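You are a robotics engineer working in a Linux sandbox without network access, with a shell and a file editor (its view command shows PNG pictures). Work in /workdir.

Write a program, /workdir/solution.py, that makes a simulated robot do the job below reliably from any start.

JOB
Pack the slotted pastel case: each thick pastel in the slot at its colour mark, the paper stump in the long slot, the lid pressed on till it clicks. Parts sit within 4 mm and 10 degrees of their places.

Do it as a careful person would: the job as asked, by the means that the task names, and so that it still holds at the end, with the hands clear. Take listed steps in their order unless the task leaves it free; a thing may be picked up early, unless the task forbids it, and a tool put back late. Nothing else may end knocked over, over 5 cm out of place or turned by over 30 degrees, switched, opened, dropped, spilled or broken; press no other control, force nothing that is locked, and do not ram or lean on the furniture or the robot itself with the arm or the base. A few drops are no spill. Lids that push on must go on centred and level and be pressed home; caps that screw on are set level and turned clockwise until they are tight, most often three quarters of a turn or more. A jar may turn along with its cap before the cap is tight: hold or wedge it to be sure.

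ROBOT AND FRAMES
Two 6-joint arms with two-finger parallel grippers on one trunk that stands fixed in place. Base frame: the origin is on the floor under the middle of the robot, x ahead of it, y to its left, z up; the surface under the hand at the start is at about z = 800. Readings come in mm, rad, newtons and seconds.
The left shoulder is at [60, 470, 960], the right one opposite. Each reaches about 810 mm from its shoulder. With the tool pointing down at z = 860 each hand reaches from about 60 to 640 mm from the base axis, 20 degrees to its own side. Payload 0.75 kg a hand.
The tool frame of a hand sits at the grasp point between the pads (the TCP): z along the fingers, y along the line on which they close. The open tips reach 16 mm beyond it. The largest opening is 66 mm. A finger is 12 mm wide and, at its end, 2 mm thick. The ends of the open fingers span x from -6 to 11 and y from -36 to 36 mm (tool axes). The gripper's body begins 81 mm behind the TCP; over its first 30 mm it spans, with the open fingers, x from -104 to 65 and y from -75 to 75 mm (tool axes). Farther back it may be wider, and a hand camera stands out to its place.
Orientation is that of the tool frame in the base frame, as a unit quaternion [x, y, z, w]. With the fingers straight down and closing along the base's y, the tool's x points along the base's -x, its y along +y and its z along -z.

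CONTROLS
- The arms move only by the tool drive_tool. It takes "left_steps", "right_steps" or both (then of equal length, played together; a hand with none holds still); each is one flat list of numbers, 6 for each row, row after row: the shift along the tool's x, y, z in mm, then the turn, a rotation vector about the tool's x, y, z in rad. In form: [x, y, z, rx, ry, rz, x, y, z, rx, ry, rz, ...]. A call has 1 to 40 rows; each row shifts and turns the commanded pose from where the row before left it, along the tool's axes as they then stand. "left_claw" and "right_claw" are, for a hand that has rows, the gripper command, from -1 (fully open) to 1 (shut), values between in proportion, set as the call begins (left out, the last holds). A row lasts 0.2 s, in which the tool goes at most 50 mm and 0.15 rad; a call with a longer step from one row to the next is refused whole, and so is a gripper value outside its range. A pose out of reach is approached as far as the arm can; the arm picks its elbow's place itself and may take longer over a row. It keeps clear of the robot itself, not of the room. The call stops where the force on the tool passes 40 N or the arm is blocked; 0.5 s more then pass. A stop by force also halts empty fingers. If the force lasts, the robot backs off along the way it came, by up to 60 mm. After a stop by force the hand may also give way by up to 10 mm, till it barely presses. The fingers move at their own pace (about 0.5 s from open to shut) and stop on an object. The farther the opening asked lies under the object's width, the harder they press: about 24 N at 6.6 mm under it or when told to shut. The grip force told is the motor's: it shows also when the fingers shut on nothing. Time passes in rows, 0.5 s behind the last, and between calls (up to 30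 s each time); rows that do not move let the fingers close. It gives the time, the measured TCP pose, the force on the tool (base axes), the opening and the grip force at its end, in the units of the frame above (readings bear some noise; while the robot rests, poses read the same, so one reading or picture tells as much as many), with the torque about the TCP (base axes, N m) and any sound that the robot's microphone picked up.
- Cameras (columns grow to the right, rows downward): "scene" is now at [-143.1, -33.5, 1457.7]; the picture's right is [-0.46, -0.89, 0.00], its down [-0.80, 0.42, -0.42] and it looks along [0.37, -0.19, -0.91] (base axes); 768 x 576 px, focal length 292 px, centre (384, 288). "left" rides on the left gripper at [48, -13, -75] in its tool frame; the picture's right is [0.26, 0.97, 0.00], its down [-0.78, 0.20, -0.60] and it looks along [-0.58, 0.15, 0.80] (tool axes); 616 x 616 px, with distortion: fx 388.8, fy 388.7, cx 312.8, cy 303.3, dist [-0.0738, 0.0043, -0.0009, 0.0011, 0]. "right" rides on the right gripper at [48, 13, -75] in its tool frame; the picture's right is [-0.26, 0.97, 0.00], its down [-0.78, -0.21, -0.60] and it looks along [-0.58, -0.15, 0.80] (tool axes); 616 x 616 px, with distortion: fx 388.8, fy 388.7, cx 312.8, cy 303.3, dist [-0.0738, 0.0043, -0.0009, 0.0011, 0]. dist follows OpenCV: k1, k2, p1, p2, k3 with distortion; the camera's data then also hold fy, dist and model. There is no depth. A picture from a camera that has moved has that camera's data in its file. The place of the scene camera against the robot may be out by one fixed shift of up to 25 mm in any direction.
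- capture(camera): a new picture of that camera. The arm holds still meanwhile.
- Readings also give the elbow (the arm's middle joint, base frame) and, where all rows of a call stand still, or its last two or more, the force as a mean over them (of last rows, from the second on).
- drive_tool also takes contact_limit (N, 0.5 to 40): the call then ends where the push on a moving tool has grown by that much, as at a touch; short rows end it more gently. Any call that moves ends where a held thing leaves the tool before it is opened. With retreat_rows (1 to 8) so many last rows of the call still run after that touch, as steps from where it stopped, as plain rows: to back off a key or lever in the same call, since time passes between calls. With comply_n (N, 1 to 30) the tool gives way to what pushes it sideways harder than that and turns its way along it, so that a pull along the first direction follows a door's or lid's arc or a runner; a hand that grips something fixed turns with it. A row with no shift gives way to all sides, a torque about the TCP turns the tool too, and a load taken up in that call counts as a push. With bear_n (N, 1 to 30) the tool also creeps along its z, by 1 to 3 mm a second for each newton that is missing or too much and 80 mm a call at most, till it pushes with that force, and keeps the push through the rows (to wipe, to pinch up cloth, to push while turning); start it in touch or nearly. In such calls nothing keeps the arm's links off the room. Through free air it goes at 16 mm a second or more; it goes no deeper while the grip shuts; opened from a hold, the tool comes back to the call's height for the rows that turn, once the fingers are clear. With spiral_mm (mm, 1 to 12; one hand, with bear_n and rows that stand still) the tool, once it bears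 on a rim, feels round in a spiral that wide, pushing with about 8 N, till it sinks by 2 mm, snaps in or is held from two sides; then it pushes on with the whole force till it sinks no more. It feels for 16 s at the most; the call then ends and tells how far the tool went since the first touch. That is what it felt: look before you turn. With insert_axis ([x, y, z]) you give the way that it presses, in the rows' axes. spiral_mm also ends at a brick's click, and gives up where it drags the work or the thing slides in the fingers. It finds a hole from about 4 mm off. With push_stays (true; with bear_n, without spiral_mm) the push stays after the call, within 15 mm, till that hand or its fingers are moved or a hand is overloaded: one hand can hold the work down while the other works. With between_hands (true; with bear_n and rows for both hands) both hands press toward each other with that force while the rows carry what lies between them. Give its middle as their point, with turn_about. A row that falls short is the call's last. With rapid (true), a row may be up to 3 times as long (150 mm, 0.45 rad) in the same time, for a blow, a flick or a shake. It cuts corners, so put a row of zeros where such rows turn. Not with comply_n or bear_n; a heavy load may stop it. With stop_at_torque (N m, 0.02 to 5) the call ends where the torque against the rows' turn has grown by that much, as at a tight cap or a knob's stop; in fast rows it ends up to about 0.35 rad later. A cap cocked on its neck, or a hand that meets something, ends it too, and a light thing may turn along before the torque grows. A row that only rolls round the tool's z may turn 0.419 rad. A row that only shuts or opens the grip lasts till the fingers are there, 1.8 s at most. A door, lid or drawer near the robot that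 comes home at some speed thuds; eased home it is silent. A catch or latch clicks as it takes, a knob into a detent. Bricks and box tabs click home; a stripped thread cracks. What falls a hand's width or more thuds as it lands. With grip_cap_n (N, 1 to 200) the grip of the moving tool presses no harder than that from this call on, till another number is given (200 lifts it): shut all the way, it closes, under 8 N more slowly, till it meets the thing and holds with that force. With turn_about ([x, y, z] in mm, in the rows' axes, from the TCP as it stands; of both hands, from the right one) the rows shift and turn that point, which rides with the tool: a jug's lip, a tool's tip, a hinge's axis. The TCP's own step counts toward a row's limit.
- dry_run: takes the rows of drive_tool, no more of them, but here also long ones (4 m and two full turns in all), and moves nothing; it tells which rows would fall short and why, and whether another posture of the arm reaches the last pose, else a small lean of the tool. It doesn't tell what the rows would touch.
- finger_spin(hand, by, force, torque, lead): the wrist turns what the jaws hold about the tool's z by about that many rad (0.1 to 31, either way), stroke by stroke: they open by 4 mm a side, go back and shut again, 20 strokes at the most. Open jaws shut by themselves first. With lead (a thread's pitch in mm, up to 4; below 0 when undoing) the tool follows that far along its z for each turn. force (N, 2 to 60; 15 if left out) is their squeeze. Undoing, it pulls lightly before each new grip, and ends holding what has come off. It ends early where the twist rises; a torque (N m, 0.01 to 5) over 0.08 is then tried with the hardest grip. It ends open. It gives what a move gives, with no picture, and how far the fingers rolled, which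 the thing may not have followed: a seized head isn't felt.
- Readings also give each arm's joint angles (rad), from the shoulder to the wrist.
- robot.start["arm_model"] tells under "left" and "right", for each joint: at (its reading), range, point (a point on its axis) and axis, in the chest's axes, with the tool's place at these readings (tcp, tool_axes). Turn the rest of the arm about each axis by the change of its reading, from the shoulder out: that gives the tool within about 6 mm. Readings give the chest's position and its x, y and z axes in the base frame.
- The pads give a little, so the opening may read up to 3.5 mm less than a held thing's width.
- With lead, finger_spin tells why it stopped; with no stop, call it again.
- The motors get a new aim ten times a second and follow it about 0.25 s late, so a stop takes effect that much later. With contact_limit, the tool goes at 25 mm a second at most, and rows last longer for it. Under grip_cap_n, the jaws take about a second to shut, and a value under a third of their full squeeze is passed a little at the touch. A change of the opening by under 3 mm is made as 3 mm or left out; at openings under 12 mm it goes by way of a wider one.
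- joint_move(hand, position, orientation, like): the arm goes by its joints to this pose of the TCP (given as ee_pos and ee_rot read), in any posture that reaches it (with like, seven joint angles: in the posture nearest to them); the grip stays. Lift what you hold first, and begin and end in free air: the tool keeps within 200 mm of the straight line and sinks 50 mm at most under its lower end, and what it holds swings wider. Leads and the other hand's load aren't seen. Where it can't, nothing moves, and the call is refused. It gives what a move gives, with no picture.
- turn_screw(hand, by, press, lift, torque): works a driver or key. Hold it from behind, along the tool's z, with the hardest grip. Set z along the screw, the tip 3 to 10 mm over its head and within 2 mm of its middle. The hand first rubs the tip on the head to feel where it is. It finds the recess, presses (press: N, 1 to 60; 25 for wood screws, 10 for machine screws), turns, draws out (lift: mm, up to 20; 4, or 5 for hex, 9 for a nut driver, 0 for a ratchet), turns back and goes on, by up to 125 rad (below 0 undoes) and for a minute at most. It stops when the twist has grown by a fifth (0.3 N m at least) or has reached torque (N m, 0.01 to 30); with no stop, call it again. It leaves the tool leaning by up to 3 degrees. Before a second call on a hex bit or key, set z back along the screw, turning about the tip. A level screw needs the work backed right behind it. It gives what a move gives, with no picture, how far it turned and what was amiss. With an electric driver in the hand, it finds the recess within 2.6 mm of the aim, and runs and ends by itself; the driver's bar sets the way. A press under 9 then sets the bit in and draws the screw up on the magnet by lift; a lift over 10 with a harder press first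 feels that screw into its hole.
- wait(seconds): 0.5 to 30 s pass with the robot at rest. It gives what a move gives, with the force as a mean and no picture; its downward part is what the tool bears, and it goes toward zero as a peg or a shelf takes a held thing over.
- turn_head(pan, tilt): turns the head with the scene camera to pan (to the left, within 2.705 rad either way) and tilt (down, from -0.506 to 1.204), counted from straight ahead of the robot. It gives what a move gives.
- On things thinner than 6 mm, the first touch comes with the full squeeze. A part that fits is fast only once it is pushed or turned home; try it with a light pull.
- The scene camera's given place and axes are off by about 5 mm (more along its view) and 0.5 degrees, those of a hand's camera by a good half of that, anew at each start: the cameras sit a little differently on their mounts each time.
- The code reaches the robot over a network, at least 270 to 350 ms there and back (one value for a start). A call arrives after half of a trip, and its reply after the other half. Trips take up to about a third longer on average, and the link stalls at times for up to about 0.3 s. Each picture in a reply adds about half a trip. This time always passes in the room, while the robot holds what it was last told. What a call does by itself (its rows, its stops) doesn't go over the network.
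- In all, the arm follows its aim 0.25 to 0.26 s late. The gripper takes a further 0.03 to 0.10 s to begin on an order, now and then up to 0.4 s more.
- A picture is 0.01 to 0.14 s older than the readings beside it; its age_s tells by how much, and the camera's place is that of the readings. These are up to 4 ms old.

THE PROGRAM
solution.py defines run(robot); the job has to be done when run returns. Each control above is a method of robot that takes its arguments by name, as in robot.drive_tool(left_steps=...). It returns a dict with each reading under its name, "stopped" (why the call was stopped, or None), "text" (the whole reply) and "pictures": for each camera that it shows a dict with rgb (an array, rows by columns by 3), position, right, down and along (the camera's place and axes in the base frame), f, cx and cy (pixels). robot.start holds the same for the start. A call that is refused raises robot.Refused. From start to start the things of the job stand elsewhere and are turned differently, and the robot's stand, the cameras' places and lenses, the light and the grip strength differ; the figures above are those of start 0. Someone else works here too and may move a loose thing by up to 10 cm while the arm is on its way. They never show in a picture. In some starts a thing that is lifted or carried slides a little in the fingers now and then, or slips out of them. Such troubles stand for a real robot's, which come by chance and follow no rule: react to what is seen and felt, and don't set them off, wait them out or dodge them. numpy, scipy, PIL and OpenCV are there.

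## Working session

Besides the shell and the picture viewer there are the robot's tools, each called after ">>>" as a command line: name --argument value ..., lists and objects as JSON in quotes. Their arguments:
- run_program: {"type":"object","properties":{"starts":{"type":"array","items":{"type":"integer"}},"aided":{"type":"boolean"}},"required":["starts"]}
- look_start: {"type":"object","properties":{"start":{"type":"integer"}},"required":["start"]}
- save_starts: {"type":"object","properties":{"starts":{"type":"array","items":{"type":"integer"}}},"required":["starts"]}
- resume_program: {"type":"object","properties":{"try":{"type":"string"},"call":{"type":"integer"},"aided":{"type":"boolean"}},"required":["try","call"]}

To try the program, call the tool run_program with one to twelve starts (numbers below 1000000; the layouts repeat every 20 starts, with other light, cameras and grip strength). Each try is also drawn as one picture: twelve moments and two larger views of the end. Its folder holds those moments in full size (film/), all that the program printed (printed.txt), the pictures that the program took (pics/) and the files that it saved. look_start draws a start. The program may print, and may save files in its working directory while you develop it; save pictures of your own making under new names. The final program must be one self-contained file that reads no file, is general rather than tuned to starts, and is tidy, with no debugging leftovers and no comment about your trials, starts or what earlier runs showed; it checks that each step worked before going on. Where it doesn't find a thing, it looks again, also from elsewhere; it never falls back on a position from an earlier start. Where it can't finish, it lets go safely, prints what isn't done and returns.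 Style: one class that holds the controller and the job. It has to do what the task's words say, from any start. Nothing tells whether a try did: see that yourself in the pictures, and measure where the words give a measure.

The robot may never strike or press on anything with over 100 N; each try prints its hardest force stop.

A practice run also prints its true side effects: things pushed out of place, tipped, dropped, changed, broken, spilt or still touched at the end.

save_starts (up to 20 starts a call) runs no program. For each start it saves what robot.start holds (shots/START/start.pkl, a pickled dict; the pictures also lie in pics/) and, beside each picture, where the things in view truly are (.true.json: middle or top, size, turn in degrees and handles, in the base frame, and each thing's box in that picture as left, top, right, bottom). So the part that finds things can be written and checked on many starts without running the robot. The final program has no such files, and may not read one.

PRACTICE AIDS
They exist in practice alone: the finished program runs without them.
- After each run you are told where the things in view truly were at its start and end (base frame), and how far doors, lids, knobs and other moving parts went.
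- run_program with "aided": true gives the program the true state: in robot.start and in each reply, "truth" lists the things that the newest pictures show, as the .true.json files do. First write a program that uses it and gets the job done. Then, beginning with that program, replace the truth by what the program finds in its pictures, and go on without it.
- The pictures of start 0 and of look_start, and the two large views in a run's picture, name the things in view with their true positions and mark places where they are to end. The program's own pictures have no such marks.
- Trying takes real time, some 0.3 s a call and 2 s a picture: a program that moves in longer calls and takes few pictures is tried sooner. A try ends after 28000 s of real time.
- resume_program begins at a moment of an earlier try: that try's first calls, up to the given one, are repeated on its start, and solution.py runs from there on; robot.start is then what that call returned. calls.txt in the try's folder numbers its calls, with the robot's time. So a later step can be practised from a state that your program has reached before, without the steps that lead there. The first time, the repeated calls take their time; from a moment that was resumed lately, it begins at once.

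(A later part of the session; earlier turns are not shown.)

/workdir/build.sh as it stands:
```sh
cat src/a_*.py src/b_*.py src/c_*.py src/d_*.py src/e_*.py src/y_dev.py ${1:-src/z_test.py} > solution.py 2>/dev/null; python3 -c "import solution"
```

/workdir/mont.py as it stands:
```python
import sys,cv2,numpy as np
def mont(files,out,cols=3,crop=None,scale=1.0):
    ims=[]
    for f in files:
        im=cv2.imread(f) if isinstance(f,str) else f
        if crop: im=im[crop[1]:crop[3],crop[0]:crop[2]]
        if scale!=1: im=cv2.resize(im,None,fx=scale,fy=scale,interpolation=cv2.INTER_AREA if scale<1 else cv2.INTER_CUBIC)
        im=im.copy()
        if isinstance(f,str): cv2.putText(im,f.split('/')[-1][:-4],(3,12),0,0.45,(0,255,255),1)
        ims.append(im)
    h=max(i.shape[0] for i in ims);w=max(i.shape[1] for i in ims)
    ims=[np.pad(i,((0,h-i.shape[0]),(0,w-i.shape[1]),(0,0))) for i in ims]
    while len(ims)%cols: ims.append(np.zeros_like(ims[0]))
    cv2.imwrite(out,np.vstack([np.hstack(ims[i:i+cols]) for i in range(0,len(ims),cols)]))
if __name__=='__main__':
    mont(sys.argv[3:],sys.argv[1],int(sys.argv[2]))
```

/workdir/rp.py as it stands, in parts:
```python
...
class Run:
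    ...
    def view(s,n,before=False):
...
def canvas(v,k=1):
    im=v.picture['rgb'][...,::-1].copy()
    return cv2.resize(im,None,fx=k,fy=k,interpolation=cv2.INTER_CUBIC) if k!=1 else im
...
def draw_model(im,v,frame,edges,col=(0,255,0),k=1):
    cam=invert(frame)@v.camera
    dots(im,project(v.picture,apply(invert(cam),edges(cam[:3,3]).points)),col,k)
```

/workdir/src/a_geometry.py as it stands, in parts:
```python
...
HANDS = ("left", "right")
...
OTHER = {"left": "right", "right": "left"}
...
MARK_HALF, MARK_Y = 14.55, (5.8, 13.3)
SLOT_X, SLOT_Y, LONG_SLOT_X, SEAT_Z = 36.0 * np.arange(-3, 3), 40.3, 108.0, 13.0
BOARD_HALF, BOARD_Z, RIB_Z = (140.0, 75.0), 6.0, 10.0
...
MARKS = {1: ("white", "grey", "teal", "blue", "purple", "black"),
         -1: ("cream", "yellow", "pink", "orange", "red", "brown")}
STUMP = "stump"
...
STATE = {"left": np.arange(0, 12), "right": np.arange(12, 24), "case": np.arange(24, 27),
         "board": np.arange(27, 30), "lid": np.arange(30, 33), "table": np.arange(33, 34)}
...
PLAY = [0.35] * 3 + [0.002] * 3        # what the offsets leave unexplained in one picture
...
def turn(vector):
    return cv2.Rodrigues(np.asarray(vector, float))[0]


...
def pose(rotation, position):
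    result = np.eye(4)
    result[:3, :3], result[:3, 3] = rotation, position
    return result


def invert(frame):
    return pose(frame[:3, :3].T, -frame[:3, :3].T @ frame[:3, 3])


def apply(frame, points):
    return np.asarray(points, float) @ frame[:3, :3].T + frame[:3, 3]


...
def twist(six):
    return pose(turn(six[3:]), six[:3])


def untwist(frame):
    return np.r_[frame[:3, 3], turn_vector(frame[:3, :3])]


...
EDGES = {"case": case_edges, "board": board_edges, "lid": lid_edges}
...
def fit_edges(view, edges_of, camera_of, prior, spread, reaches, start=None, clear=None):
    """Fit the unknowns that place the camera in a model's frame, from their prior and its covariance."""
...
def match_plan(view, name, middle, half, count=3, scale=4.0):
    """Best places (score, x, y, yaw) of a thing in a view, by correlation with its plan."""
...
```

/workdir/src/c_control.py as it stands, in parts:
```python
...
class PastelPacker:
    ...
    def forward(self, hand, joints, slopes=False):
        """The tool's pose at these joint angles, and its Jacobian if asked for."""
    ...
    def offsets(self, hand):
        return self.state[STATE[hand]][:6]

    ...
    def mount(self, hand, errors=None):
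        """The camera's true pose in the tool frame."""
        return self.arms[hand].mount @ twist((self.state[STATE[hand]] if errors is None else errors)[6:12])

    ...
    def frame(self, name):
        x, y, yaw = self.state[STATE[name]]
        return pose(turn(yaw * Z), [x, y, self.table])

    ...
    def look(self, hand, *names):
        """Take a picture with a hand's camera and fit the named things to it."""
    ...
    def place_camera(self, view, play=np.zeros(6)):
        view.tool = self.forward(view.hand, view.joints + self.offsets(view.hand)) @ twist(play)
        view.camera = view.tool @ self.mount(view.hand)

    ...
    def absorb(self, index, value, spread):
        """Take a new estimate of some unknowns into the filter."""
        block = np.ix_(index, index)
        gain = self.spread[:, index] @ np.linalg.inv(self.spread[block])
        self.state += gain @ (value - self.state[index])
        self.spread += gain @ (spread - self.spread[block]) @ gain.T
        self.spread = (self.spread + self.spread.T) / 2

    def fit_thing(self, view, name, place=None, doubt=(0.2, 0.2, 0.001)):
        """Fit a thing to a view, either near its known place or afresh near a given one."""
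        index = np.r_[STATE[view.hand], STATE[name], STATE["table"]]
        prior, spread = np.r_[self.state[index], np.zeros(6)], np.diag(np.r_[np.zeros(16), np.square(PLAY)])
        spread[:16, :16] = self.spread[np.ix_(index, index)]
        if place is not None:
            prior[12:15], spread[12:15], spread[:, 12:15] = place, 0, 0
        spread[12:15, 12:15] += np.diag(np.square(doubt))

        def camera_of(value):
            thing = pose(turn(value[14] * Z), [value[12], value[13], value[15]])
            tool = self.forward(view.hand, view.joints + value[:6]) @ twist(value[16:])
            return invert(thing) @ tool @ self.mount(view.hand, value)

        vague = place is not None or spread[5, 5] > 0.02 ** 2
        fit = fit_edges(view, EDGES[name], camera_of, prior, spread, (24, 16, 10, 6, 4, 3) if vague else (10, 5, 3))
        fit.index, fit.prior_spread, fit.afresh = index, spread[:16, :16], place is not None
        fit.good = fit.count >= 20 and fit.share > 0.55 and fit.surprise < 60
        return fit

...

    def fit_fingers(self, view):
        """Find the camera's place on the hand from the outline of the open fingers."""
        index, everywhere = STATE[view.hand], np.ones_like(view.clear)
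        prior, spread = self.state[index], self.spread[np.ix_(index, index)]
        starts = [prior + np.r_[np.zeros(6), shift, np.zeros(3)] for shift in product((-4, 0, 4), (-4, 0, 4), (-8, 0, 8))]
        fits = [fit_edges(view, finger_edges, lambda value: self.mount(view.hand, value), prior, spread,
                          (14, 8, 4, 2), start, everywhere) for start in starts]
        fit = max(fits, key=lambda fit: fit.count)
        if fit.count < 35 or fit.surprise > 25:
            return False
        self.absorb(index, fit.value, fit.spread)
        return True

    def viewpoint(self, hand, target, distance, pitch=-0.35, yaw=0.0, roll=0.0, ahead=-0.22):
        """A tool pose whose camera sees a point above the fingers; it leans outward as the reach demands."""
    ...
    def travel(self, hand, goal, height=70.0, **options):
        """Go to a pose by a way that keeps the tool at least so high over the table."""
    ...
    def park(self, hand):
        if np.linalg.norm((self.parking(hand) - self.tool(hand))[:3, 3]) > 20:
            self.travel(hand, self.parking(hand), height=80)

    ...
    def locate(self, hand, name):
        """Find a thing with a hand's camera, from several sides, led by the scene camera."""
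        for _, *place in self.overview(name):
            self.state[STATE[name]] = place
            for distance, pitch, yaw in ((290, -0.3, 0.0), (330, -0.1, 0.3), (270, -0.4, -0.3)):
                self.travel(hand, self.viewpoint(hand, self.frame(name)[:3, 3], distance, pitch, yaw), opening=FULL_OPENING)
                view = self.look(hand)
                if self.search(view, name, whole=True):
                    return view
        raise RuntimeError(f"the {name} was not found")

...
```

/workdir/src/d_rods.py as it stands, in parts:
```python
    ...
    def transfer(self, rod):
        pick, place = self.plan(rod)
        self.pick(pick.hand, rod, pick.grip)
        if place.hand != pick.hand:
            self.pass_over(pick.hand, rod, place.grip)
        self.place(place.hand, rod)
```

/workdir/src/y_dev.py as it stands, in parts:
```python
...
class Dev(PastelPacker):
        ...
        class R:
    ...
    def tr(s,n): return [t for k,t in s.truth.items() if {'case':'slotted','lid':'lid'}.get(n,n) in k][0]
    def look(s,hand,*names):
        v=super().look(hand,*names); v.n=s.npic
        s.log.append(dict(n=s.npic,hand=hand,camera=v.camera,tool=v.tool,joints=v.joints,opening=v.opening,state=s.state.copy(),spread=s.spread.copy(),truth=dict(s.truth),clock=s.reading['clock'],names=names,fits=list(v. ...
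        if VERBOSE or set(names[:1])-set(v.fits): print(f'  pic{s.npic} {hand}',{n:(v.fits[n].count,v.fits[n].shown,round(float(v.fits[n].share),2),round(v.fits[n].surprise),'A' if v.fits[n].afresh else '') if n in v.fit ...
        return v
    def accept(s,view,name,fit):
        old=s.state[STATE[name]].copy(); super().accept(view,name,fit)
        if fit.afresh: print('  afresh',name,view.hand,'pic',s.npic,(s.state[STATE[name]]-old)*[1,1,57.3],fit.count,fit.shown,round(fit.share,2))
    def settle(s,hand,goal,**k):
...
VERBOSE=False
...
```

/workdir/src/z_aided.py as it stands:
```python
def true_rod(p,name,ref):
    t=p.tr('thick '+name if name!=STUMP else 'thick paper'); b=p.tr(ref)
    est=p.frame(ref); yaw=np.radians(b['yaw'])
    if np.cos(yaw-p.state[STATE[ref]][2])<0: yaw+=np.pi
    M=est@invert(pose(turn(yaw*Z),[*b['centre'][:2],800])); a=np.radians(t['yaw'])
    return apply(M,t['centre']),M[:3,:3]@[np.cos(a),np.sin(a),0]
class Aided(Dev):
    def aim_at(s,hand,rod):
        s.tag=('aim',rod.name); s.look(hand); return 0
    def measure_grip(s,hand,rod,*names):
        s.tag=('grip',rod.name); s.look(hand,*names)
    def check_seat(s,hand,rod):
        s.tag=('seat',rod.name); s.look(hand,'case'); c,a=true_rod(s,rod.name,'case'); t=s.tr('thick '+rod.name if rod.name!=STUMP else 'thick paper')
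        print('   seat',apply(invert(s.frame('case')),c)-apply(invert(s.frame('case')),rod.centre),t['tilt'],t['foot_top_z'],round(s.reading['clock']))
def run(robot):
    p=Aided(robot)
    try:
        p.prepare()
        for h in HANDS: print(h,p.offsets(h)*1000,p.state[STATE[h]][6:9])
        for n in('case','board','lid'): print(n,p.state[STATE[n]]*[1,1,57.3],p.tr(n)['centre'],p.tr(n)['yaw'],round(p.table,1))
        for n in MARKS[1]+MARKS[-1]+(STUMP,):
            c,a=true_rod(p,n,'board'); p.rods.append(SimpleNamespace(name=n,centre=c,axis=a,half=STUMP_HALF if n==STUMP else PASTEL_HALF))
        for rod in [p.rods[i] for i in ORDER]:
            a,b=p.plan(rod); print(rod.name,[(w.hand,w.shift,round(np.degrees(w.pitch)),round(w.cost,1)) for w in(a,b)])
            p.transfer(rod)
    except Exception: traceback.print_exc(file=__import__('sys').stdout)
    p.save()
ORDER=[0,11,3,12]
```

```bash
cd /workdir && cat > t1.py <<'E'
from rp import *
r=Run(sys.argv[1]); ims=[]
for n in map(int,sys.argv[2:]):
    v=r.view(n); p=r.p; im=canvas(v); e=r.e[n]
    draw_model(im,v,p.frame('case'),case_edges)
    cv2.putText(im,f"{n} {e['tag']} {e['fits']}",(3,14),0,.5,(0,255,255)); ims.append(im)
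mont(ims,'/tmp/m.png',4,scale=0.8)
E
python3 t1.py 006_start8 19 20 21 22 24 25 26 27 30 31 32 36; python3 - <<'E'
import pickle,numpy as np
np.set_printoptions(suppress=True,precision=1)
S=pickle.load(open('/workdir/runs/006_start8/log.pkl','rb'))[2]
for s in S: print(*s)
E
```

```text
left 0 [-0.2 -0.2  0.1] [-0.2 -0.2  0.1] {}
left 3 [-0.8  2.  -0.2] [ 0.1 -0.6  1.1] {'within': 1.2}
left 1 [-0.6  1.4 -6.7] [-0.5  0.   0.1] {}
left 2 [-0.6  0.5  0.6] [-0.  -0.5  0.4] {}
right 0 [-0.4 -0.3  0.1] [-0.4 -0.3  0.1] {}
right 0 [-0.3  0.9 -0.3] [-0.3  0.9 -0.3] {'within': 1.2}
right 6 [-0.8 -0.6 -0.9] [-0.5 -0.4 -0.6] {}
left 1 [ 0.2  1.5 -1. ] [-0.1  0.1  0.3] {}
right 2 [ 0.1 -1.   0.7] [-0.2 -0.1 -0.7] {}
right 1 [ 0.3 -2.2 -1. ] [-0.7  0.3  0.6] {'within': 1.2}
right 6 [-1.4  0.5 -1.8] [-1.2 -0.4 -1.6] {}
left 0 [ 0.2  0.2 -0.8] [ 0.2  0.2 -0.8] {}
right 4 [0.3 1.  0.7] [0.1 0.1 0.4] {}
right 0 [-0.5 -0.1 -0. ] [-0.5 -0.1 -0. ] {'within': 1.2}
right 0 [-0.4 -0.1 -0.3] [-0.4 -0.1 -0.3] {}
```

View /tmp/m.png

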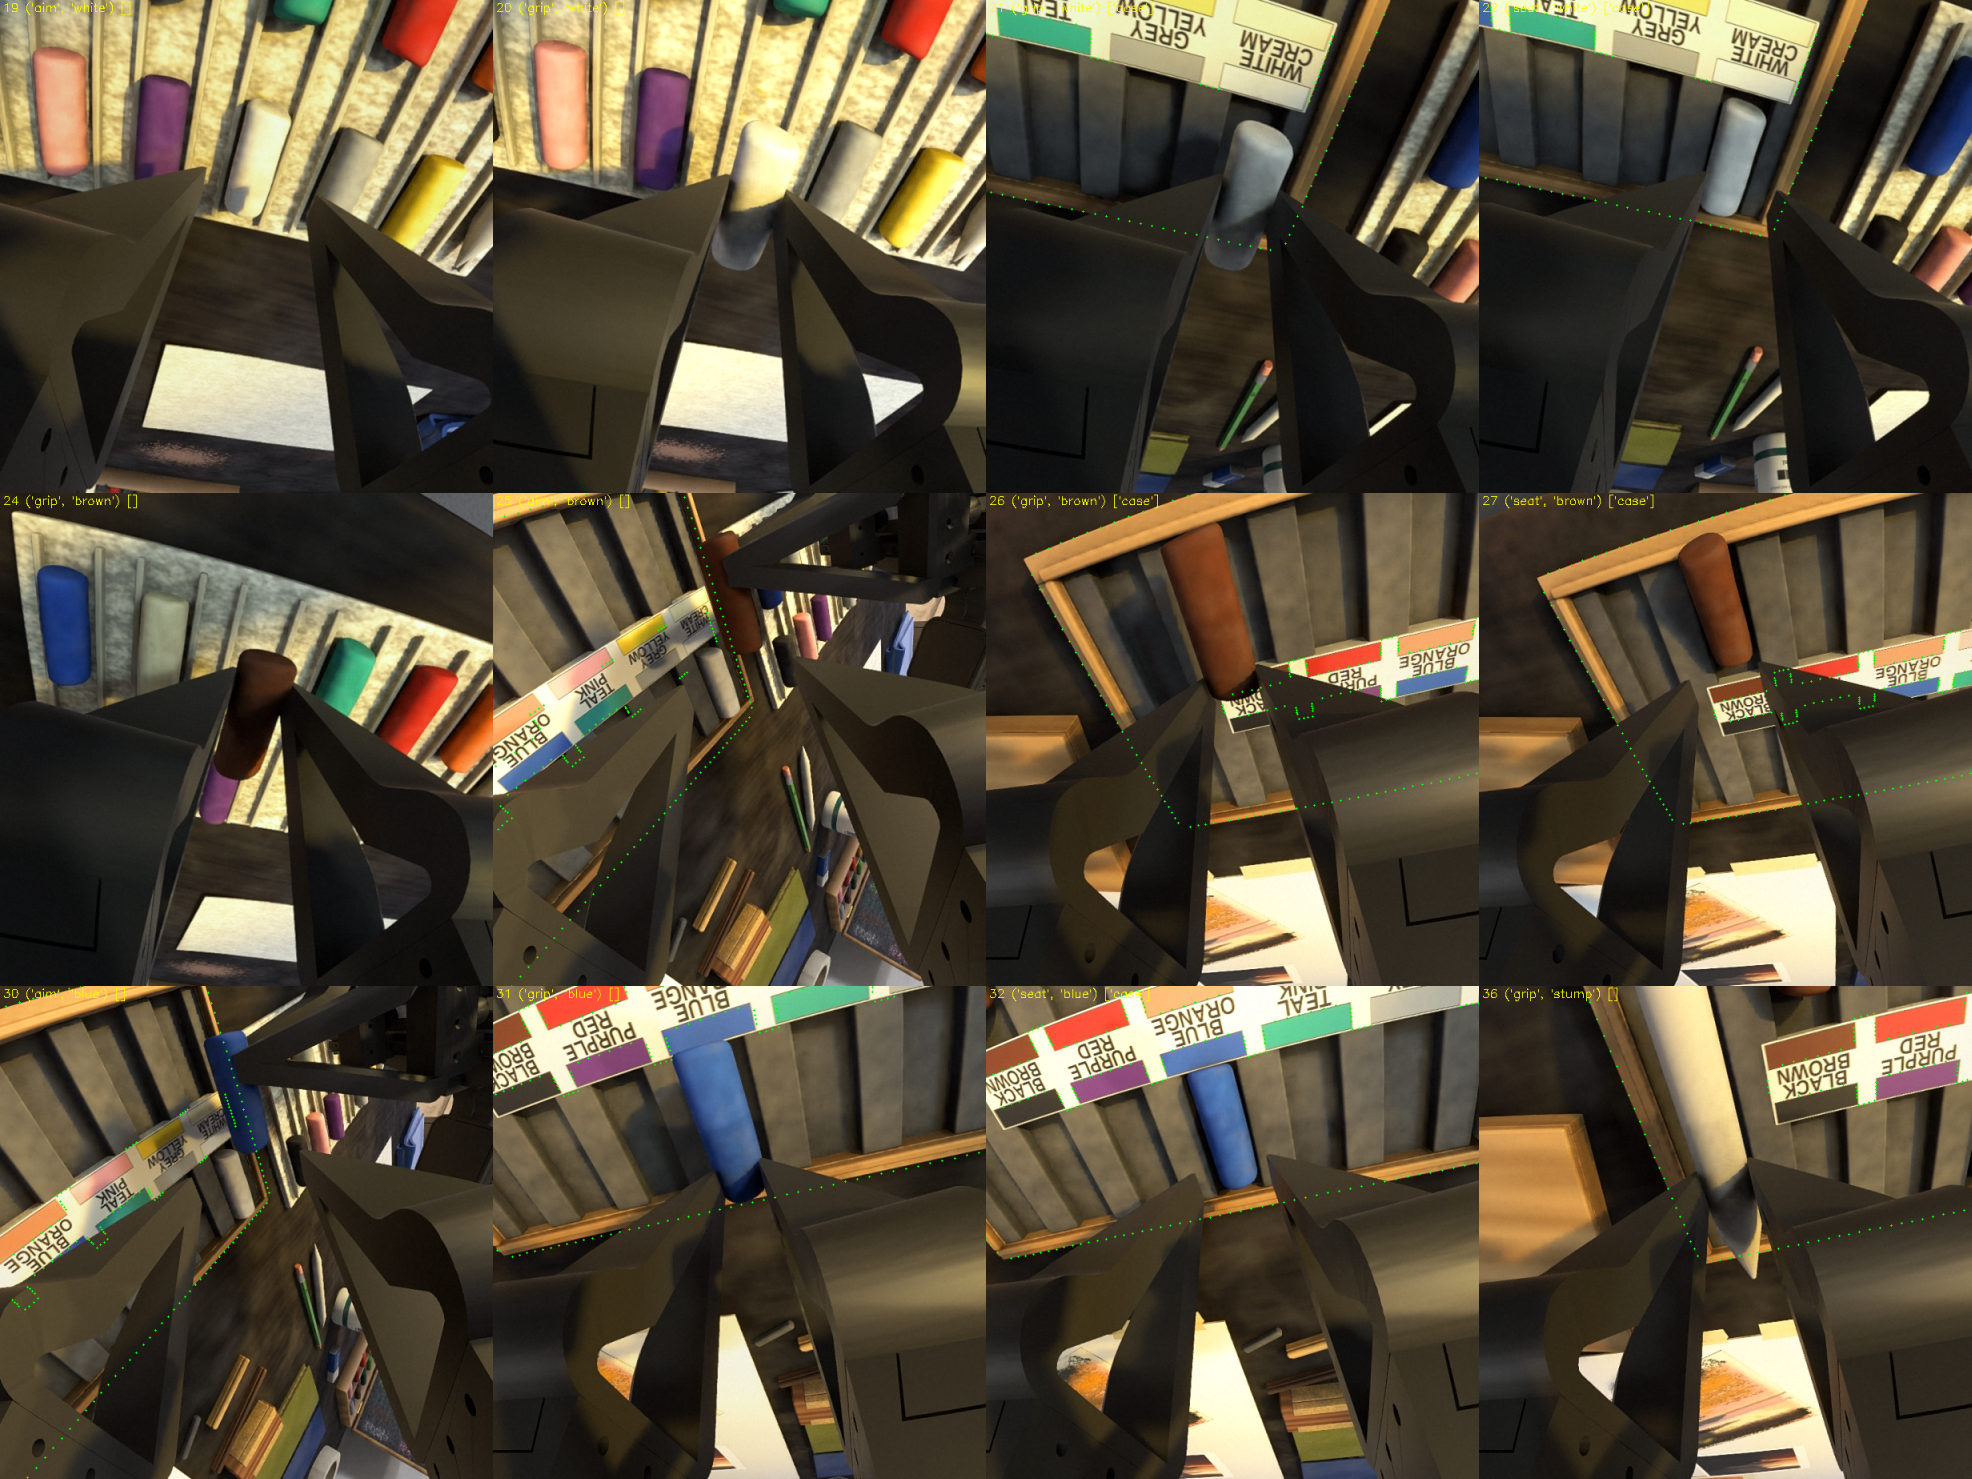

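```bash
cd /workdir && python3 - <<'E'
s=open('src/a_geometry.py').read()
s=s.replace("40.3, 108.0, 13.0","40.3, 108.0, 17.0")
open('src/a_geometry.py','w').write(s)
s=open('src/c_control.py').read()
a=s.index('    def fit_thing'); b=s.index('    def fit_fingers')
s=s[:a]+'''    def fit_thing(self, view, name, place=None, doubt=(0.2, 0.2, 0.001), start=None):
        """Fit a thing to a view, either at its known place or afresh near a given one."""
        index = np.r_[STATE[view.hand], STATE[name], STATE["table"]]
        prior, spread = np.r_[self.state[index], np.zeros(6)], np.diag(np.r_[np.zeros(16), np.square(PLAY)])
        spread[:16, :16] = self.spread[np.ix_(index, index)]
        if place is not None:
            prior[12:15], spread[12:15], spread[:, 12:15] = place, 0, 0
        spread[12:15, 12:15] += np.diag(np.square(doubt))

        def camera_of(value):
            thing = pose(turn(value[14] * Z), [value[12], value[13], value[15]])
            tool = self.forward(view.hand, view.joints + value[:6]) @ twist(value[16:])
            return invert(thing) @ tool @ self.mount(view.hand, value)

        reaches = (10, 6, 4, 3) if place is None else (24, 16, 10, 6, 4, 3)
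        fit = fit_edges(view, EDGES[name], camera_of, prior, spread, reaches, start)
        fit.index, fit.prior_spread, fit.afresh = index, spread[:16, :16], place is not None
        fit.good = fit.count >= 20 and fit.share > 0.5 and fit.surprise < 50
        return fit

    def accept(self, view, name, fit):
        if fit.afresh:
            self.spread[STATE[name]], self.spread[:, STATE[name]] = 0, 0
        self.spread[np.ix_(fit.index, fit.index)] = fit.prior_spread
        self.absorb(fit.index, fit.value[:16], fit.spread[:16, :16])
        self.place_camera(view, fit.value[16:])
        view.fits[name] = fit

    def track(self, view, name):
        """Fit a thing where it was, else nearby, else search the view for it."""
        fit = self.fit_thing(view, name)
        if not fit.good and fit.shown >= 25:
            fit = self.fit_thing(view, name, self.state[STATE[name]], (5, 5, 0.04))
            if not (fit.good and fit.both_ways):
                fit = self.search(view, name) or fit
            if fit.good:
                unmoved = self.fit_thing(view, name, start=fit.value)
                fit = unmoved if unmoved.good and unmoved.count > 0.9 * fit.count else fit
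        if fit.good and (fit.both_ways or not fit.afresh):
            self.accept(view, name, fit)

    def search(self, view, name):
        fits = [self.fit_thing(view, name, place[1:], (8, 8, 0.08))
                for place in match_plan(view, name, self.frame(name)[:3, 3], (120, 120))]
        fits = [fit for fit in fits if fit.good and fit.both_ways and fit.count >= 70]
        return max(fits, key=lambda fit: fit.count * fit.share, default=None)

'''+s[b:]
s=s.replace('''                if self.search(view, name, whole=True):
                    return view
''','''                fit = self.search(view, name)
                if fit and fit.all_sides:
                    return self.accept(view, name, fit)
''')
open('src/c_control.py','w').write(s)
s=open('src/z_aided.py').read()
s=s.replace('''        s.tag=('aim',rod.name); s.look(hand); return 0''','''        s.tag=('aim',rod.name)
        if s.arms[OTHER[hand]].grip: s.look(hand,'case'); return 0
        s.look(hand,'board'); c,a=true_rod(s,rod.name,'board'); d=np.linalg.norm(c-rod.centre); rod.centre,rod.axis=c,a
        if d>4: print('   moved',d)
        return d''')
s=s.replace('''        for n in MARKS[1]+MARKS[-1]+(STUMP,):''','''        p.tag=('survey',)
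        for dx,dy in((-75,-110),(25,-110),(110,-110),(110,70),(25,70),(-75,70)):
            p.travel('left',p.viewpoint('left',p.frame('board')[:3,3]+[dx,dy,10],250,-.1,ahead=-.35),opening=66); p.look('left','board','case')
        for n in MARKS[1]+MARKS[-1]+(STUMP,):''')
s=s.replace('''            p.transfer(rod)
''','''            p.transfer(rod)
        p.park('left'); p.tag=('inspect',)
        for dx,dy in((-20,-70),(50,-70),(50,70),(-20,70)):
            p.travel('right',p.viewpoint('right',p.frame('case')[:3,3]+[dx,dy,10],200,-.1,ahead=-.35),opening=66); p.look('right','case')
''')
s=s.replace("ORDER=[0,11,3,12]","ORDER=range(13)")
s=s.replace("print(rod.name,[(w.hand,w.shift,round(np.degrees(w.pitch)),round(w.cost,1)) for w in(a,b)])","print(rod.name,*[f'{w.hand[0]}{w.shift:+.0f}/{np.degrees(w.pitch):.0f}:{w.cost:.0f}' for w in(a,b)],end=' ')")
s=s.replace("print('   seat',apply(invert(s.frame('case')),c)-apply(invert(s.frame('case')),rod.centre),t['tilt'],t['foot_top_z'],round(s.reading['clock']))","print(apply(invert(s.frame('case')),c)-apply(invert(s.frame('case')),rod.centre))")
s=s.replace("        for h in HANDS: print(h,p.offsets(h)*1000,p.state[STATE[h]][6:9])\n","").replace("        for n in('case','board','lid'): print(n,p.state[STATE[n]]*[1,1,57.3],p.tr(n)['centre'],p.tr(n)['yaw'],round(p.table,1))\n","")
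open('src/z_aided.py','w').write(s)
s=open('src/y_dev.py').read()
s=s.replace("if fit.afresh: print(","if fit.afresh and s.far_limit<1e9: print(")
s=s.replace("if VERBOSE or set(names[:1])-set(v.fits): print(f'  pic{s.npic} {hand}',{n:(v.fits[n].count,v.fits[n].shown,round(float(v.fits[n].share),2),round(v.fits[n].surprise),'A' if v.fits[n].afresh else '') if n in v.fits else None for n in names})","if set(names[:1])-set(v.fits): print(f'(pic{s.npic} no {names[0]})',end=' ')")
open('src/y_dev.py','w').write(s)
E
./build.sh src/z_aided.py
```

```text
(no output)
```

>>> run_program --starts '[25,32,36]' --aided true

```text
start 25: the program ran to its end; ended at 323 s after 183 calls; force stops 0; side effects: value purple is still touched; picture: runs/007_start25/film.png
truly, at the start (base frame, mm): slotted pastel case middle [356.0, -194.0, 810.0], turned -95.0 degrees; thick cream pastel middle [316.0, 57.0, 814.0], turned 0.0 degrees; thick yellow pastel middle [390.0, 213.0, 814.0], turned 0.0 degrees; thick pink pastel middle [390.0, 57.0, 814.0], turned 0.0 degrees; thick orange pastel middle [316.0, 213.0, 814.0], turned 0.0 degrees; thick red pastel middle [316.0, 174.0, 814.0], turned 0.0 degrees; thick brown pastel middle [316.0, 96.0, 814.0], turned 0.0 degrees; thick white pastel middle [449.0, 143.0, 808.0], turned 82.0 degrees; thick grey pastel middle [390.0, 174.0, 814.0], turned 0.0 degrees; thick teal pastel middle [316.0, 135.0, 814.0], turned 0.0 degrees; thick blue pastel middle [330.0, -38.0, 808.0], turned 180.0 degrees; thick purple pastel middle [390.0, 96.0, 814.0], turned 0.0 degrees; thick black pastel middle [390.0, 18.0, 814.0], turned 0.0 degrees; thick paper stump middle [353.0, 254.0, 814.0], turned 0.0 degrees;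 pastel case lid middle [387.0, -520.0, 821.0], turned -96.0 degrees; ribbed sorting board middle [353.0, 135.0, 805.0], turned -90.0 degrees
truly, at the end (base frame, mm): slotted pastel case middle [356.0, -194.0, 810.0], turned -95.0 degrees; thick cream pastel middle [317.0, 56.0, 814.0], turned 0.0 degrees; thick yellow pastel middle [390.0, 212.0, 814.0], turned 0.0 degrees; thick pink pastel middle [391.0, 56.0, 814.0], turned 0.0 degrees; thick orange pastel middle [316.0, 212.0, 814.0], turned 0.0 degrees; thick red pastel middle [316.0, 173.0, 814.0], turned 0.0 degrees; thick brown pastel middle [316.0, 95.0, 814.0], turned 0.0 degrees; thick teal pastel middle [401.0, -164.0, 817.0], turned -5.0 degrees; thick blue pastel middle [395.0, -197.0, 817.0], turned 175.0 degrees; thick purple pastel middle [334.0, 5.0, 858.0], turned 11.0 degrees; thick black pastel middle [390.0, 17.0, 814.0], turned 0.0 degrees; thick paper stump middle [353.0, 253.0, 814.0], turned 0.0 degrees; pastel case lid middle [387.0, -520.0, 821.0], turned -96.0 degrees; ribbed sorting board middle [353.0, 134.0, 805.0], turned -90.0 degrees; blending stump middle [575.0, 21.0, 805.0], turned -6.0 degrees; pencil middle [590.0, -5.0, 804.0], turned 3.0 degrees
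white l+12/0:1 r-12/0:0 (pic27 no case) [-1.3  2.3  0.1]
grey l-12/0:1 r+12/0:0 (pic32 no case) (pic34 no case) [-0.6 -2.5  0. ]
teal l-12/0:1 r+12/0:0 (pic37 no case)   afresh case right pic 38 [ 0.4 -0.2  0.2] 62 73 0.64
[ 2.3  1.8 -0. ]
blue r+0/0:4 r+0/0:0 (pic40 no board) [-0.3 -1.2  0. ]
purple l-12/0:1 r+12/0:0 (pic44 no board) (pic46 no case)    !! 322.9 stopped in row 2 (right hand): the held thing left the tool; the commanded pose is now the measured one {'stopped in row 2 (right hand)': 'the held thing left the tool; the commanded pose is now the measured one'}
Traceback (most recent call last):
  File "solution.py", line 950, in run
    p.transfer(rod)
    ~~~~~~~~~~^^^^^
  File "solution.py", line 883, in transfer
    self.pass_over(pick.hand, rod, place.grip)
    ~~~~~~~~~~~~~~^^^^^^^^^^^^^^^^^^^^^^^^^^^^
  File "solution.py", line 857, in pass_over
    self.close_on(taker, rod, goal())
    ~~~~~~~~~~~~~^^^^^^^^^^^^^^^^^^^^
  File "solution.py", line 812, in close_on
    raise Setback(f"the {hand} hand missed the {rod.name} rod")
<run_path>.Setback: the right hand missed the purple rod
cpu 10 pics 46

start 32: the program ran to its end; ended at 495 s after 272 calls; force stops 0; side effects: value rest is still touched; picture: runs/007_start32/film.png
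truly, at the start (base frame, mm): slotted pastel case middle [402.0, -106.0, 810.0], turned 84.0 degrees; thick cream pastel middle [373.0, 137.0, 814.0], turned 0.0 degrees; thick yellow pastel middle [500.0, 289.0, 811.0], turned -4.0 degrees; thick pink pastel middle [447.0, 137.0, 814.0], turned 0.0 degrees; thick orange pastel middle [373.0, 293.0, 814.0], turned 0.0 degrees; thick red pastel middle [373.0, 254.0, 814.0], turned 0.0 degrees; thick brown pastel middle [373.0, 176.0, 814.0], turned 0.0 degrees; thick white pastel middle [447.0, 215.0, 814.0], turned 0.0 degrees; thick grey pastel middle [447.0, 254.0, 814.0], turned 0.0 degrees; thick teal pastel middle [323.0, 220.0, 808.0], turned -99.0 degrees; thick blue pastel middle [373.0, 98.0, 814.0], turned 0.0 degrees; thick purple pastel middle [447.0, 176.0, 814.0], turned 0.0 degrees; thick black pastel middle [500.0, 80.0, 808.0], turned -118.0 degrees; thick paper stump middle [410.0, 334.0, 814.0], turned 0.0 degrees; pastel case lid middle [430.0, -417.0, 821.0], turned -86.0 degrees; ribbed sorting board middle [410.0, 215.0, 805.0], turned -90.0 degrees
truly, at the end (base frame, mm): slotted pastel case middle [402.0, -106.0, 810.0], turned 84.0 degrees; thick cream pastel middle [374.0, 137.0, 814.0], turned 0.0 degrees; thick yellow pastel middle [500.0, 289.0, 811.0], turned -4.0 degrees; thick pink pastel middle [447.0, 137.0, 814.0], turned 0.0 degrees; thick orange pastel middle [374.0, 293.0, 814.0], turned 0.0 degrees; thick red pastel middle [373.0, 254.0, 814.0], turned 0.0 degrees; thick brown pastel middle [373.0, 176.0, 814.0], turned 0.0 degrees; thick white pastel middle [349.0, -209.0, 817.0], turned -4.0 degrees; thick grey pastel middle [355.0, -174.0, 817.0], turned -5.0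 degrees; thick teal pastel middle [361.0, -136.0, 817.0], turned 174.0 degrees; thick blue pastel middle [361.0, -104.0, 817.0], turned -6.0 degrees; thick purple pastel middle [365.0, -67.0, 817.0], turned -6.0 degrees; thick black pastel middle [371.0, -30.0, 817.0], turned 175.0 degrees; thick paper stump middle [410.0, 334.0, 814.0], turned 0.0 degrees; pastel case lid middle [430.0, -417.0, 821.0], turned -86.0 degrees; ribbed sorting board middle [410.0, 215.0, 805.0], turned -90.0 degrees
white l-12/0:1 r+12/0:0 (pic24 no board) [0.  1.6 0.5]
grey l-12/0:1 r+12/0:0 [-0.6 -0.7  0.1]
teal l-12/0:13 r+12/0:0 [ 1.9 -2.8  0.1]
blue l-12/0:2 r+12/0:0 [-2.3  0.8  0. ]
purple l-12/0:4 r+12/0:0 [-1.3  0.8  0. ]
black l+12/0:3 r-12/0:0 (pic49 no board)   afresh case right pic 52 [-0.5 -0.2 -0. ] 54 56 0.88
[ 0.3 -1.6  0. ]
cream l-12/0:5 r+12/0:0 Traceback (most recent call last):
  File "solution.py", line 950, in run
    p.transfer(rod)
    ~~~~~~~~~~^^^^^
  File "solution.py", line 881, in transfer
    self.pick(pick.hand, rod, pick.grip)
    ~~~~~~~~~^^^^^^^^^^^^^^^^^^^^^^^^^^^
  File "solution.py", line 840, in pick
    self.close_on(hand, rod, way.tool)
    ~~~~~~~~~~~~~^^^^^^^^^^^^^^^^^^^^^
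  File "solution.py", line 812, in close_on
    raise Setback(f"the {hand} hand missed the {rod.name} rod")
<run_path>.Setback: the left hand missed the cream rod
cpu 13 pics 54

start 36: the program ran to its end; ended at 186 s after 109 calls; force stops 0; side effects: value teal is still touched; picture: runs/007_start36/film.png
truly, at the start (base frame, mm): slotted pastel case middle [534.0, -44.0, 810.0], turned -83.0 degrees; thick cream pastel middle [470.0, 204.0, 814.0], turned 2.0 degrees; thick yellow pastel middle [600.0, 314.0, 808.0], turned 90.0 degrees; thick pink pastel middle [544.0, 207.0, 814.0], turned 2.0 degrees; thick orange pastel middle [466.0, 360.0, 814.0], turned 2.0 degrees; thick red pastel middle [467.0, 321.0, 814.0], turned 2.0 degrees; thick brown pastel middle [469.0, 243.0, 814.0], turned 2.0 degrees; thick white pastel middle [541.0, 285.0, 814.0], turned 2.0 degrees; thick grey pastel middle [541.0, 324.0, 814.0], turned 2.0 degrees; thick teal pastel middle [468.0, 282.0, 814.0], turned 2.0 degrees; thick blue pastel middle [471.0, 165.0, 814.0], turned 2.0 degrees; thick purple pastel middle [543.0, 245.0, 814.0], turned 2.0 degrees; thick black pastel middle [545.0, 168.0, 814.0], turned 2.0 degrees; thick paper stump middle [501.0, 402.0, 814.0], turned 2.0 degrees; pastel case lid middle [547.0, -356.0, 821.0], turned -92.0 degrees; ribbed sorting board middle [505.0, 283.0, 805.0], turned -88.0 degrees
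truly, at the end (base frame, mm): slotted pastel case middle [534.0, -44.0, 810.0], turned -83.0 degrees; thick cream pastel middle [470.0, 204.0, 814.0], turned 2.0 degrees; thick yellow pastel middle [600.0, 314.0, 808.0], turned 90.0 degrees; thick pink pastel middle [544.0, 207.0, 814.0], turned 2.0 degrees; thick orange pastel middle [466.0, 360.0, 814.0], turned 2.0 degrees; thick red pastel middle [467.0, 321.0, 814.0], turned 2.0 degrees; thick brown pastel middle [469.0, 243.0, 814.0], turned 2.0 degrees; thick white pastel middle [563.0, 68.0, 817.0], turned 5.0 degrees; thick grey pastel middle [564.0, 32.0, 817.0], turned 7.0 degrees; thick teal pastel middle [519.0, 0.0, 863.0], turned 0.0 degrees; thick blue pastel middle [471.0, 165.0, 814.0], turned 2.0 degrees; thick purple pastel middle [543.0, 245.0, 814.0], turned 2.0 degrees; thick black pastel middle [545.0, 167.0, 814.0], turned 2.0 degrees; thick paper stump middle [501.0, 402.0, 814.0], turned 2.0 degrees; pastel case lid middle [547.0, -356.0, 821.0], turned -92.0 degrees; oak moulding sample middle [680.0, 5.0, 805.0], turned 108.0 degrees
truly, parts that move: fixative pump slides from 0 (shut) to 6 (open) mm: -0 at the start, -0 to -0 on the way, -0 at the end
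white l+0/20:2 l+0/20:2 (pic28 no board) [0.4 2.1 0.1]
grey l+0/20:2 l+0/20:5 (pic32 no board) [ 0.2 -1.2  0. ]
teal l+12/0:1 r-12/41:4 (pic38 no case) Traceback (most recent call last):
  File "solution.py", line 950, in run
    p.transfer(rod)
    ~~~~~~~~~~^^^^^
  File "solution.py", line 883, in transfer
    self.pass_over(pick.hand, rod, place.grip)
    ~~~~~~~~~~~~~~^^^^^^^^^^^^^^^^^^^^^^^^^^^^
  File "solution.py", line 856, in pass_over
    self.move(taker, backed(goal(), 25), opening=30, speed=12)
    ~~~~~~~~~^^^^^^^^^^^^^^^^^^^^^^^^^^^^^^^^^^^^^^^^^^^^^^^^^
  File "solution.py", line 523, in move
    stopped = self.drive(hand, commands + commands[-1:] * 2, **options)
  File "solution.py", line 489, in drive
    self.reading.update(self.robot.drive_tool(**arguments, **options))
                        ~~~~~~~~~~~~~~~~~~~~~^^^^^^^^^^^^^^^^^^^^^^^^
  File "solution.py", line 898, in drive_tool
    r=drv(**k); s.note_truth(r); s.ncall+=1
           ~~~~~~~~~~~~^^
Refused: row 1 steps farther than a row can; nothing moved
cpu 8 pics 38
```

```bash
cd /workdir && tail -n 4 runs/007_start25/calls.txt runs/007_start32/calls.txt; ls runs/007_start25/film; cat > t2.py <<'E'
from rp import *
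ims=[]
for name,ns in(('007_start25',(27,32,44,46)),('007_start32',(54,)),('007_start36',(28,37,38))):
  r=Run(name)
  for n in ns:
    v=r.view(n); p=r.p; im=canvas(v); e=r.e[n]
    im=np.where(v.clear[...,None]>0,im,im//2+np.uint8([60,0,0])); im=np.ascontiguousarray(im)
    draw_model(im,v,p.frame('case'),case_edges); draw_model(im,v,p.frame('board'),board_edges,(0,0,255))
    f=p.fit_thing(v,e['names'][0]) if e['names'] else None
    cv2.putText(im,f"{n} {e['tag']} {f and (f.count,f.shown,round(f.share,2),round(f.surprise))}",(3,14),0,.5,(0,255,255)); ims.append(im)
    print(name,n,e['joints'].round(2))
mont(ims,'/tmp/m.png',4,scale=0.8)
E
python3 t2.py
```

```text
==> runs/007_start25/calls.txt <==
180 317.7 s drive_tool
181 319.2 s drive_tool
182 320.6 s drive_tool
183 322.9 s drive_tool

==> runs/007_start32/calls.txt <==
269 489.6 s capture
270 491.4 s drive_tool
271 493.3 s drive_tool
272 495.0 s drive_tool
00_0s.png
01_18s.png
02_33s.png
03_55s.png
04_80s.png
05_97s.png
06_123s.png
07_146s.png
08_182s.png
09_229s.png
10_272s.png
11_323s.png
007_start25 27 [ 0.8  0.3  2.   1.6  0.6 -0.5]
007_start25 32 [ 0.7  0.4  1.9  1.5  0.7 -0.5]
007_start25 44 [0.9 0.6 1.4 0.  1.1 0.9]
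007_start25 46 [ 0.7  0.4  1.9  1.5  0.7 -0.5]
007_start32 54 [0.8 0.5 1.6 0.  1.1 0.8]
007_start36 28 [ 0.5  0.4  1.7 -0.3  0.7  0.6]
007_start36 37 [ 0.5  0.5  1.6 -0.1  1.1  0.5]
007_start36 38 [ 0.8  0.3  2.   1.1  0.1 -0. ]
```

View /tmp/m.png

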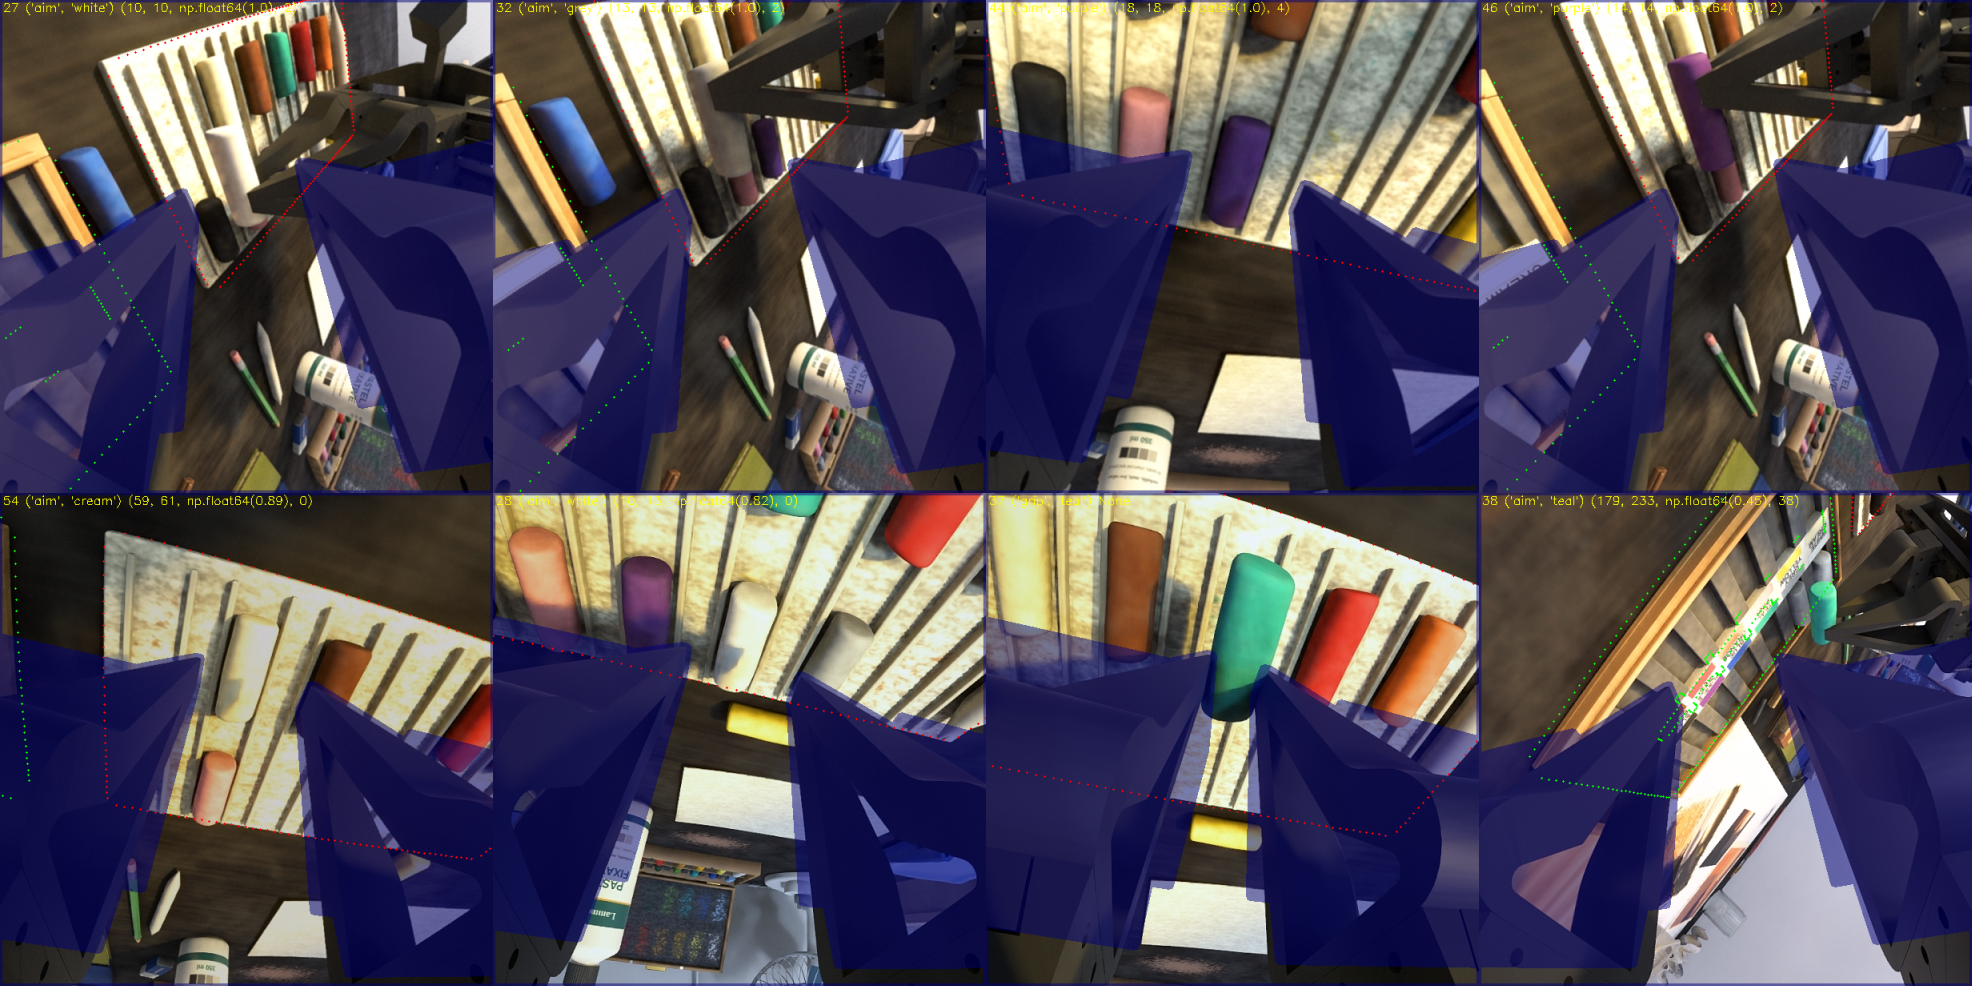

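```bash
cd /workdir && cat > t3.py <<'E'
from rp import *
from scipy.optimize import least_squares
np.set_printoptions(suppress=True,linewidth=220,precision=1)
def grav(p,h,q):
    arm=p.arms[h]; F=np.eye(4); P=[];A=[]
    for point,axis,ang in zip(arm.points,arm.axes,q-arm.at):
        P.append(apply(F,point));A.append(F[:3,:3]@axis); R=turn(axis*ang); F=F@pose(R,point-R@point)
    T=F@arm.tool
    masses=[(1,1.0,(P[1]+P[2])/2),(2,.9,(P[2]+P[4])/2),(3,.4,P[4]),(5,.9,apply(T,[0,0,-110]))]
    return np.array([sum(m*np.cross(c-P[j],[0,0,-1])@A[j] for k,m,c in masses if k>=j) for j in range(6)])/100
if __name__=='__main__':
  for name in sys.argv[1:]:
    r=Run(name); p=r.p; obs={'left':[],'right':[]}
    for e in r.log:
        if e['n']<5: continue
        v=r.view(e['n']); 
        for thing in('case','board'):
            if thing=='board' and e['n']<15: continue
            cam0=invert(p.frame(thing))@v.camera
            f=fit_edges(v,EDGES[thing],lambda x:cam0@twist(x),np.zeros(6),np.diag([25]*3+[.03**2]*3),(16,10,6,4,3,2))
            if f.count>60 and f.share>.6 and f.both_ways: obs[v.hand].append((e['n'],e['tag'],thing,v.joints,cam0@twist(f.value),np.linalg.cholesky(np.linalg.inv(f.spread+np.diag([.15**2]*3+[.001**2]*3))).T))
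    pickle.dump(obs,open(f'/tmp/obs_{name}.pkl','wb'))
    for h in HANDS:
        O=obs[h]; G=[grav(p,h,o[3]) for o in O]
        for model in('off','grav','sign'):
            def res(x,full=False):
                out=[]
                for o,g in zip(O,G):
                    d=x[:6]*1e-3
                    if model!='off': d=d+x[18:24]*1e-3*g
                    if model=='sign': d=d+x[24:30]*1e-3*np.tanh(g/.1)
                    k=12 if o[2]=='case' else 15; fr=p.frame(o[2])@pose(turn(x[k+2]*1e-3*Z),[x[k],x[k+1],x[30]])
                    cam=invert(fr)@p.forward(h,o[3]+d)@p.mount(h)@twist(x[6:12]*[1,1,1,1e-3,1e-3,1e-3])
                    e=untwist(invert(o[4])@cam); out.append(o[5]@e if not full else (o[0],o[1],round(np.linalg.norm(o[5]@e),1),(invert(o[4])@cam)[:3,3]+np.cross(e[3:],[0,0,130])))
                return out if full else np.r_[np.concatenate(out),x/np.r_[[50]*6,[.3]*3,[3]*3,[20]*6,[10]*12,10]]
            s=least_squares(res,np.zeros(31),loss='soft_l1',f_scale=2)
            F=res(s.x,True)
            print(name,h,model,len(O),'cost',round(s.cost),s.x[18:30] if model!='off' else '',[(a,b and b[0],c) for a,b,c,d in F if c>4.5][:9])
E
python3 t3.py 006_start8 007_start32 007_start36 | sed 's/np.float64//g'
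```

```text
006_start8 left off 6 cost 27  []
006_start8 left grav 6 cost 20 [ 0.   0.2  2.3 11.6  2.9 -0.   0.   0.   0.   0.   0.   0. ] [(18, None, (5.0))]
006_start8 left sign 6 cost 19 [ 0.   0.1  2.3  2.3  6.  -0.   0.   0.8 -0.8  2.7 -1.1 -0.1] [(18, None, (4.7))]
006_start8 right off 5 cost 15  []
006_start8 right grav 5 cost 14 [-0.  -0.9  3.  -3.  -1.5  0.   0.   0.   0.   0.   0.   0. ] []
006_start8 right sign 5 cost 14 [-0.  -0.9  3.  -1.5  0.4  0.   0.   0.5 -0.2 -0.6 -0.9  0.1] []
007_start32 left off 8 cost 66  [(15, None, (5.3)), (18, 'survey', (5.1)), (19, 'survey', (6.5))]
007_start32 left grav 8 cost 60 [-0.   0.8  5.   6.6 -4.2  0.   0.   0.   0.   0.   0.   0. ] [(17, None, (6.6)), (19, 'survey', (6.0))]
007_start32 left sign 8 cost 59 [-0.   0.8  5.3  1.8  4.6 -0.   0.   0.6 -1.5  3.7 -2.8 -0. ] [(17, None, (6.8)), (19, 'survey', (5.9))]
007_start32 right off 15 cost 39  []
007_start32 right grav 15 cost 35 [-0.   0.5  0.2  7.2 -6.   0.  -0.   0.   0.   0.   0.   0. ] []
007_start32 right sign 15 cost 34 [-0.   0.6 -0.2 14.7 -2.7 -0.   0.  -0.2  0.4 -2.7 -1.9 -0. ] []
007_start36 left off 13 cost 99  [(14, None, (6.5)), (16, None, (6.4)), (19, None, (6.4)), (20, None, (4.6)), (21, None, (5.0)), (22, 'survey', (5.0))]
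007_start36 left grav 13 cost 82 [-0.   0.6  8.7  4.8 -8.7 -0.   0.   0.   0.   0.   0.   0. ] [(14, None, (7.6)), (16, None, (8.6)), (19, None, (4.6)), (23, 'survey', (4.7))]
007_start36 left sign 13 cost 81 [-0.   0.6  8.7 12.6 -9.5 -0.  -0.  -0.3 -1.2 -1.9  0.3 -0.4] [(14, None, (7.5)), (16, None, (8.6)), (19, None, (4.7)), (23, 'survey', (4.7))]
007_start36 right off 4 cost 63  [(6, None, (6.8)), (7, None, (10.8)), (38, 'aim', (7.1))]
007_start36 right grav 4 cost 61 [-0.  -0.7  2.1 -1.7 -3.  -0.   0.  -0.   0.   0.   0.   0. ] [(6, None, (6.1)), (7, None, (11.7)), (38, 'aim', (7.2))]
007_start36 right sign 4 cost 60 [ 0.  -0.6  0.9 -2.3  6.1 -0.  -0.   0.9 -0.6 -0.3 -4.7 -0.2] [(6, None, (5.5)), (7, None, (11.5)), (38, 'aim', (7.5))]
```

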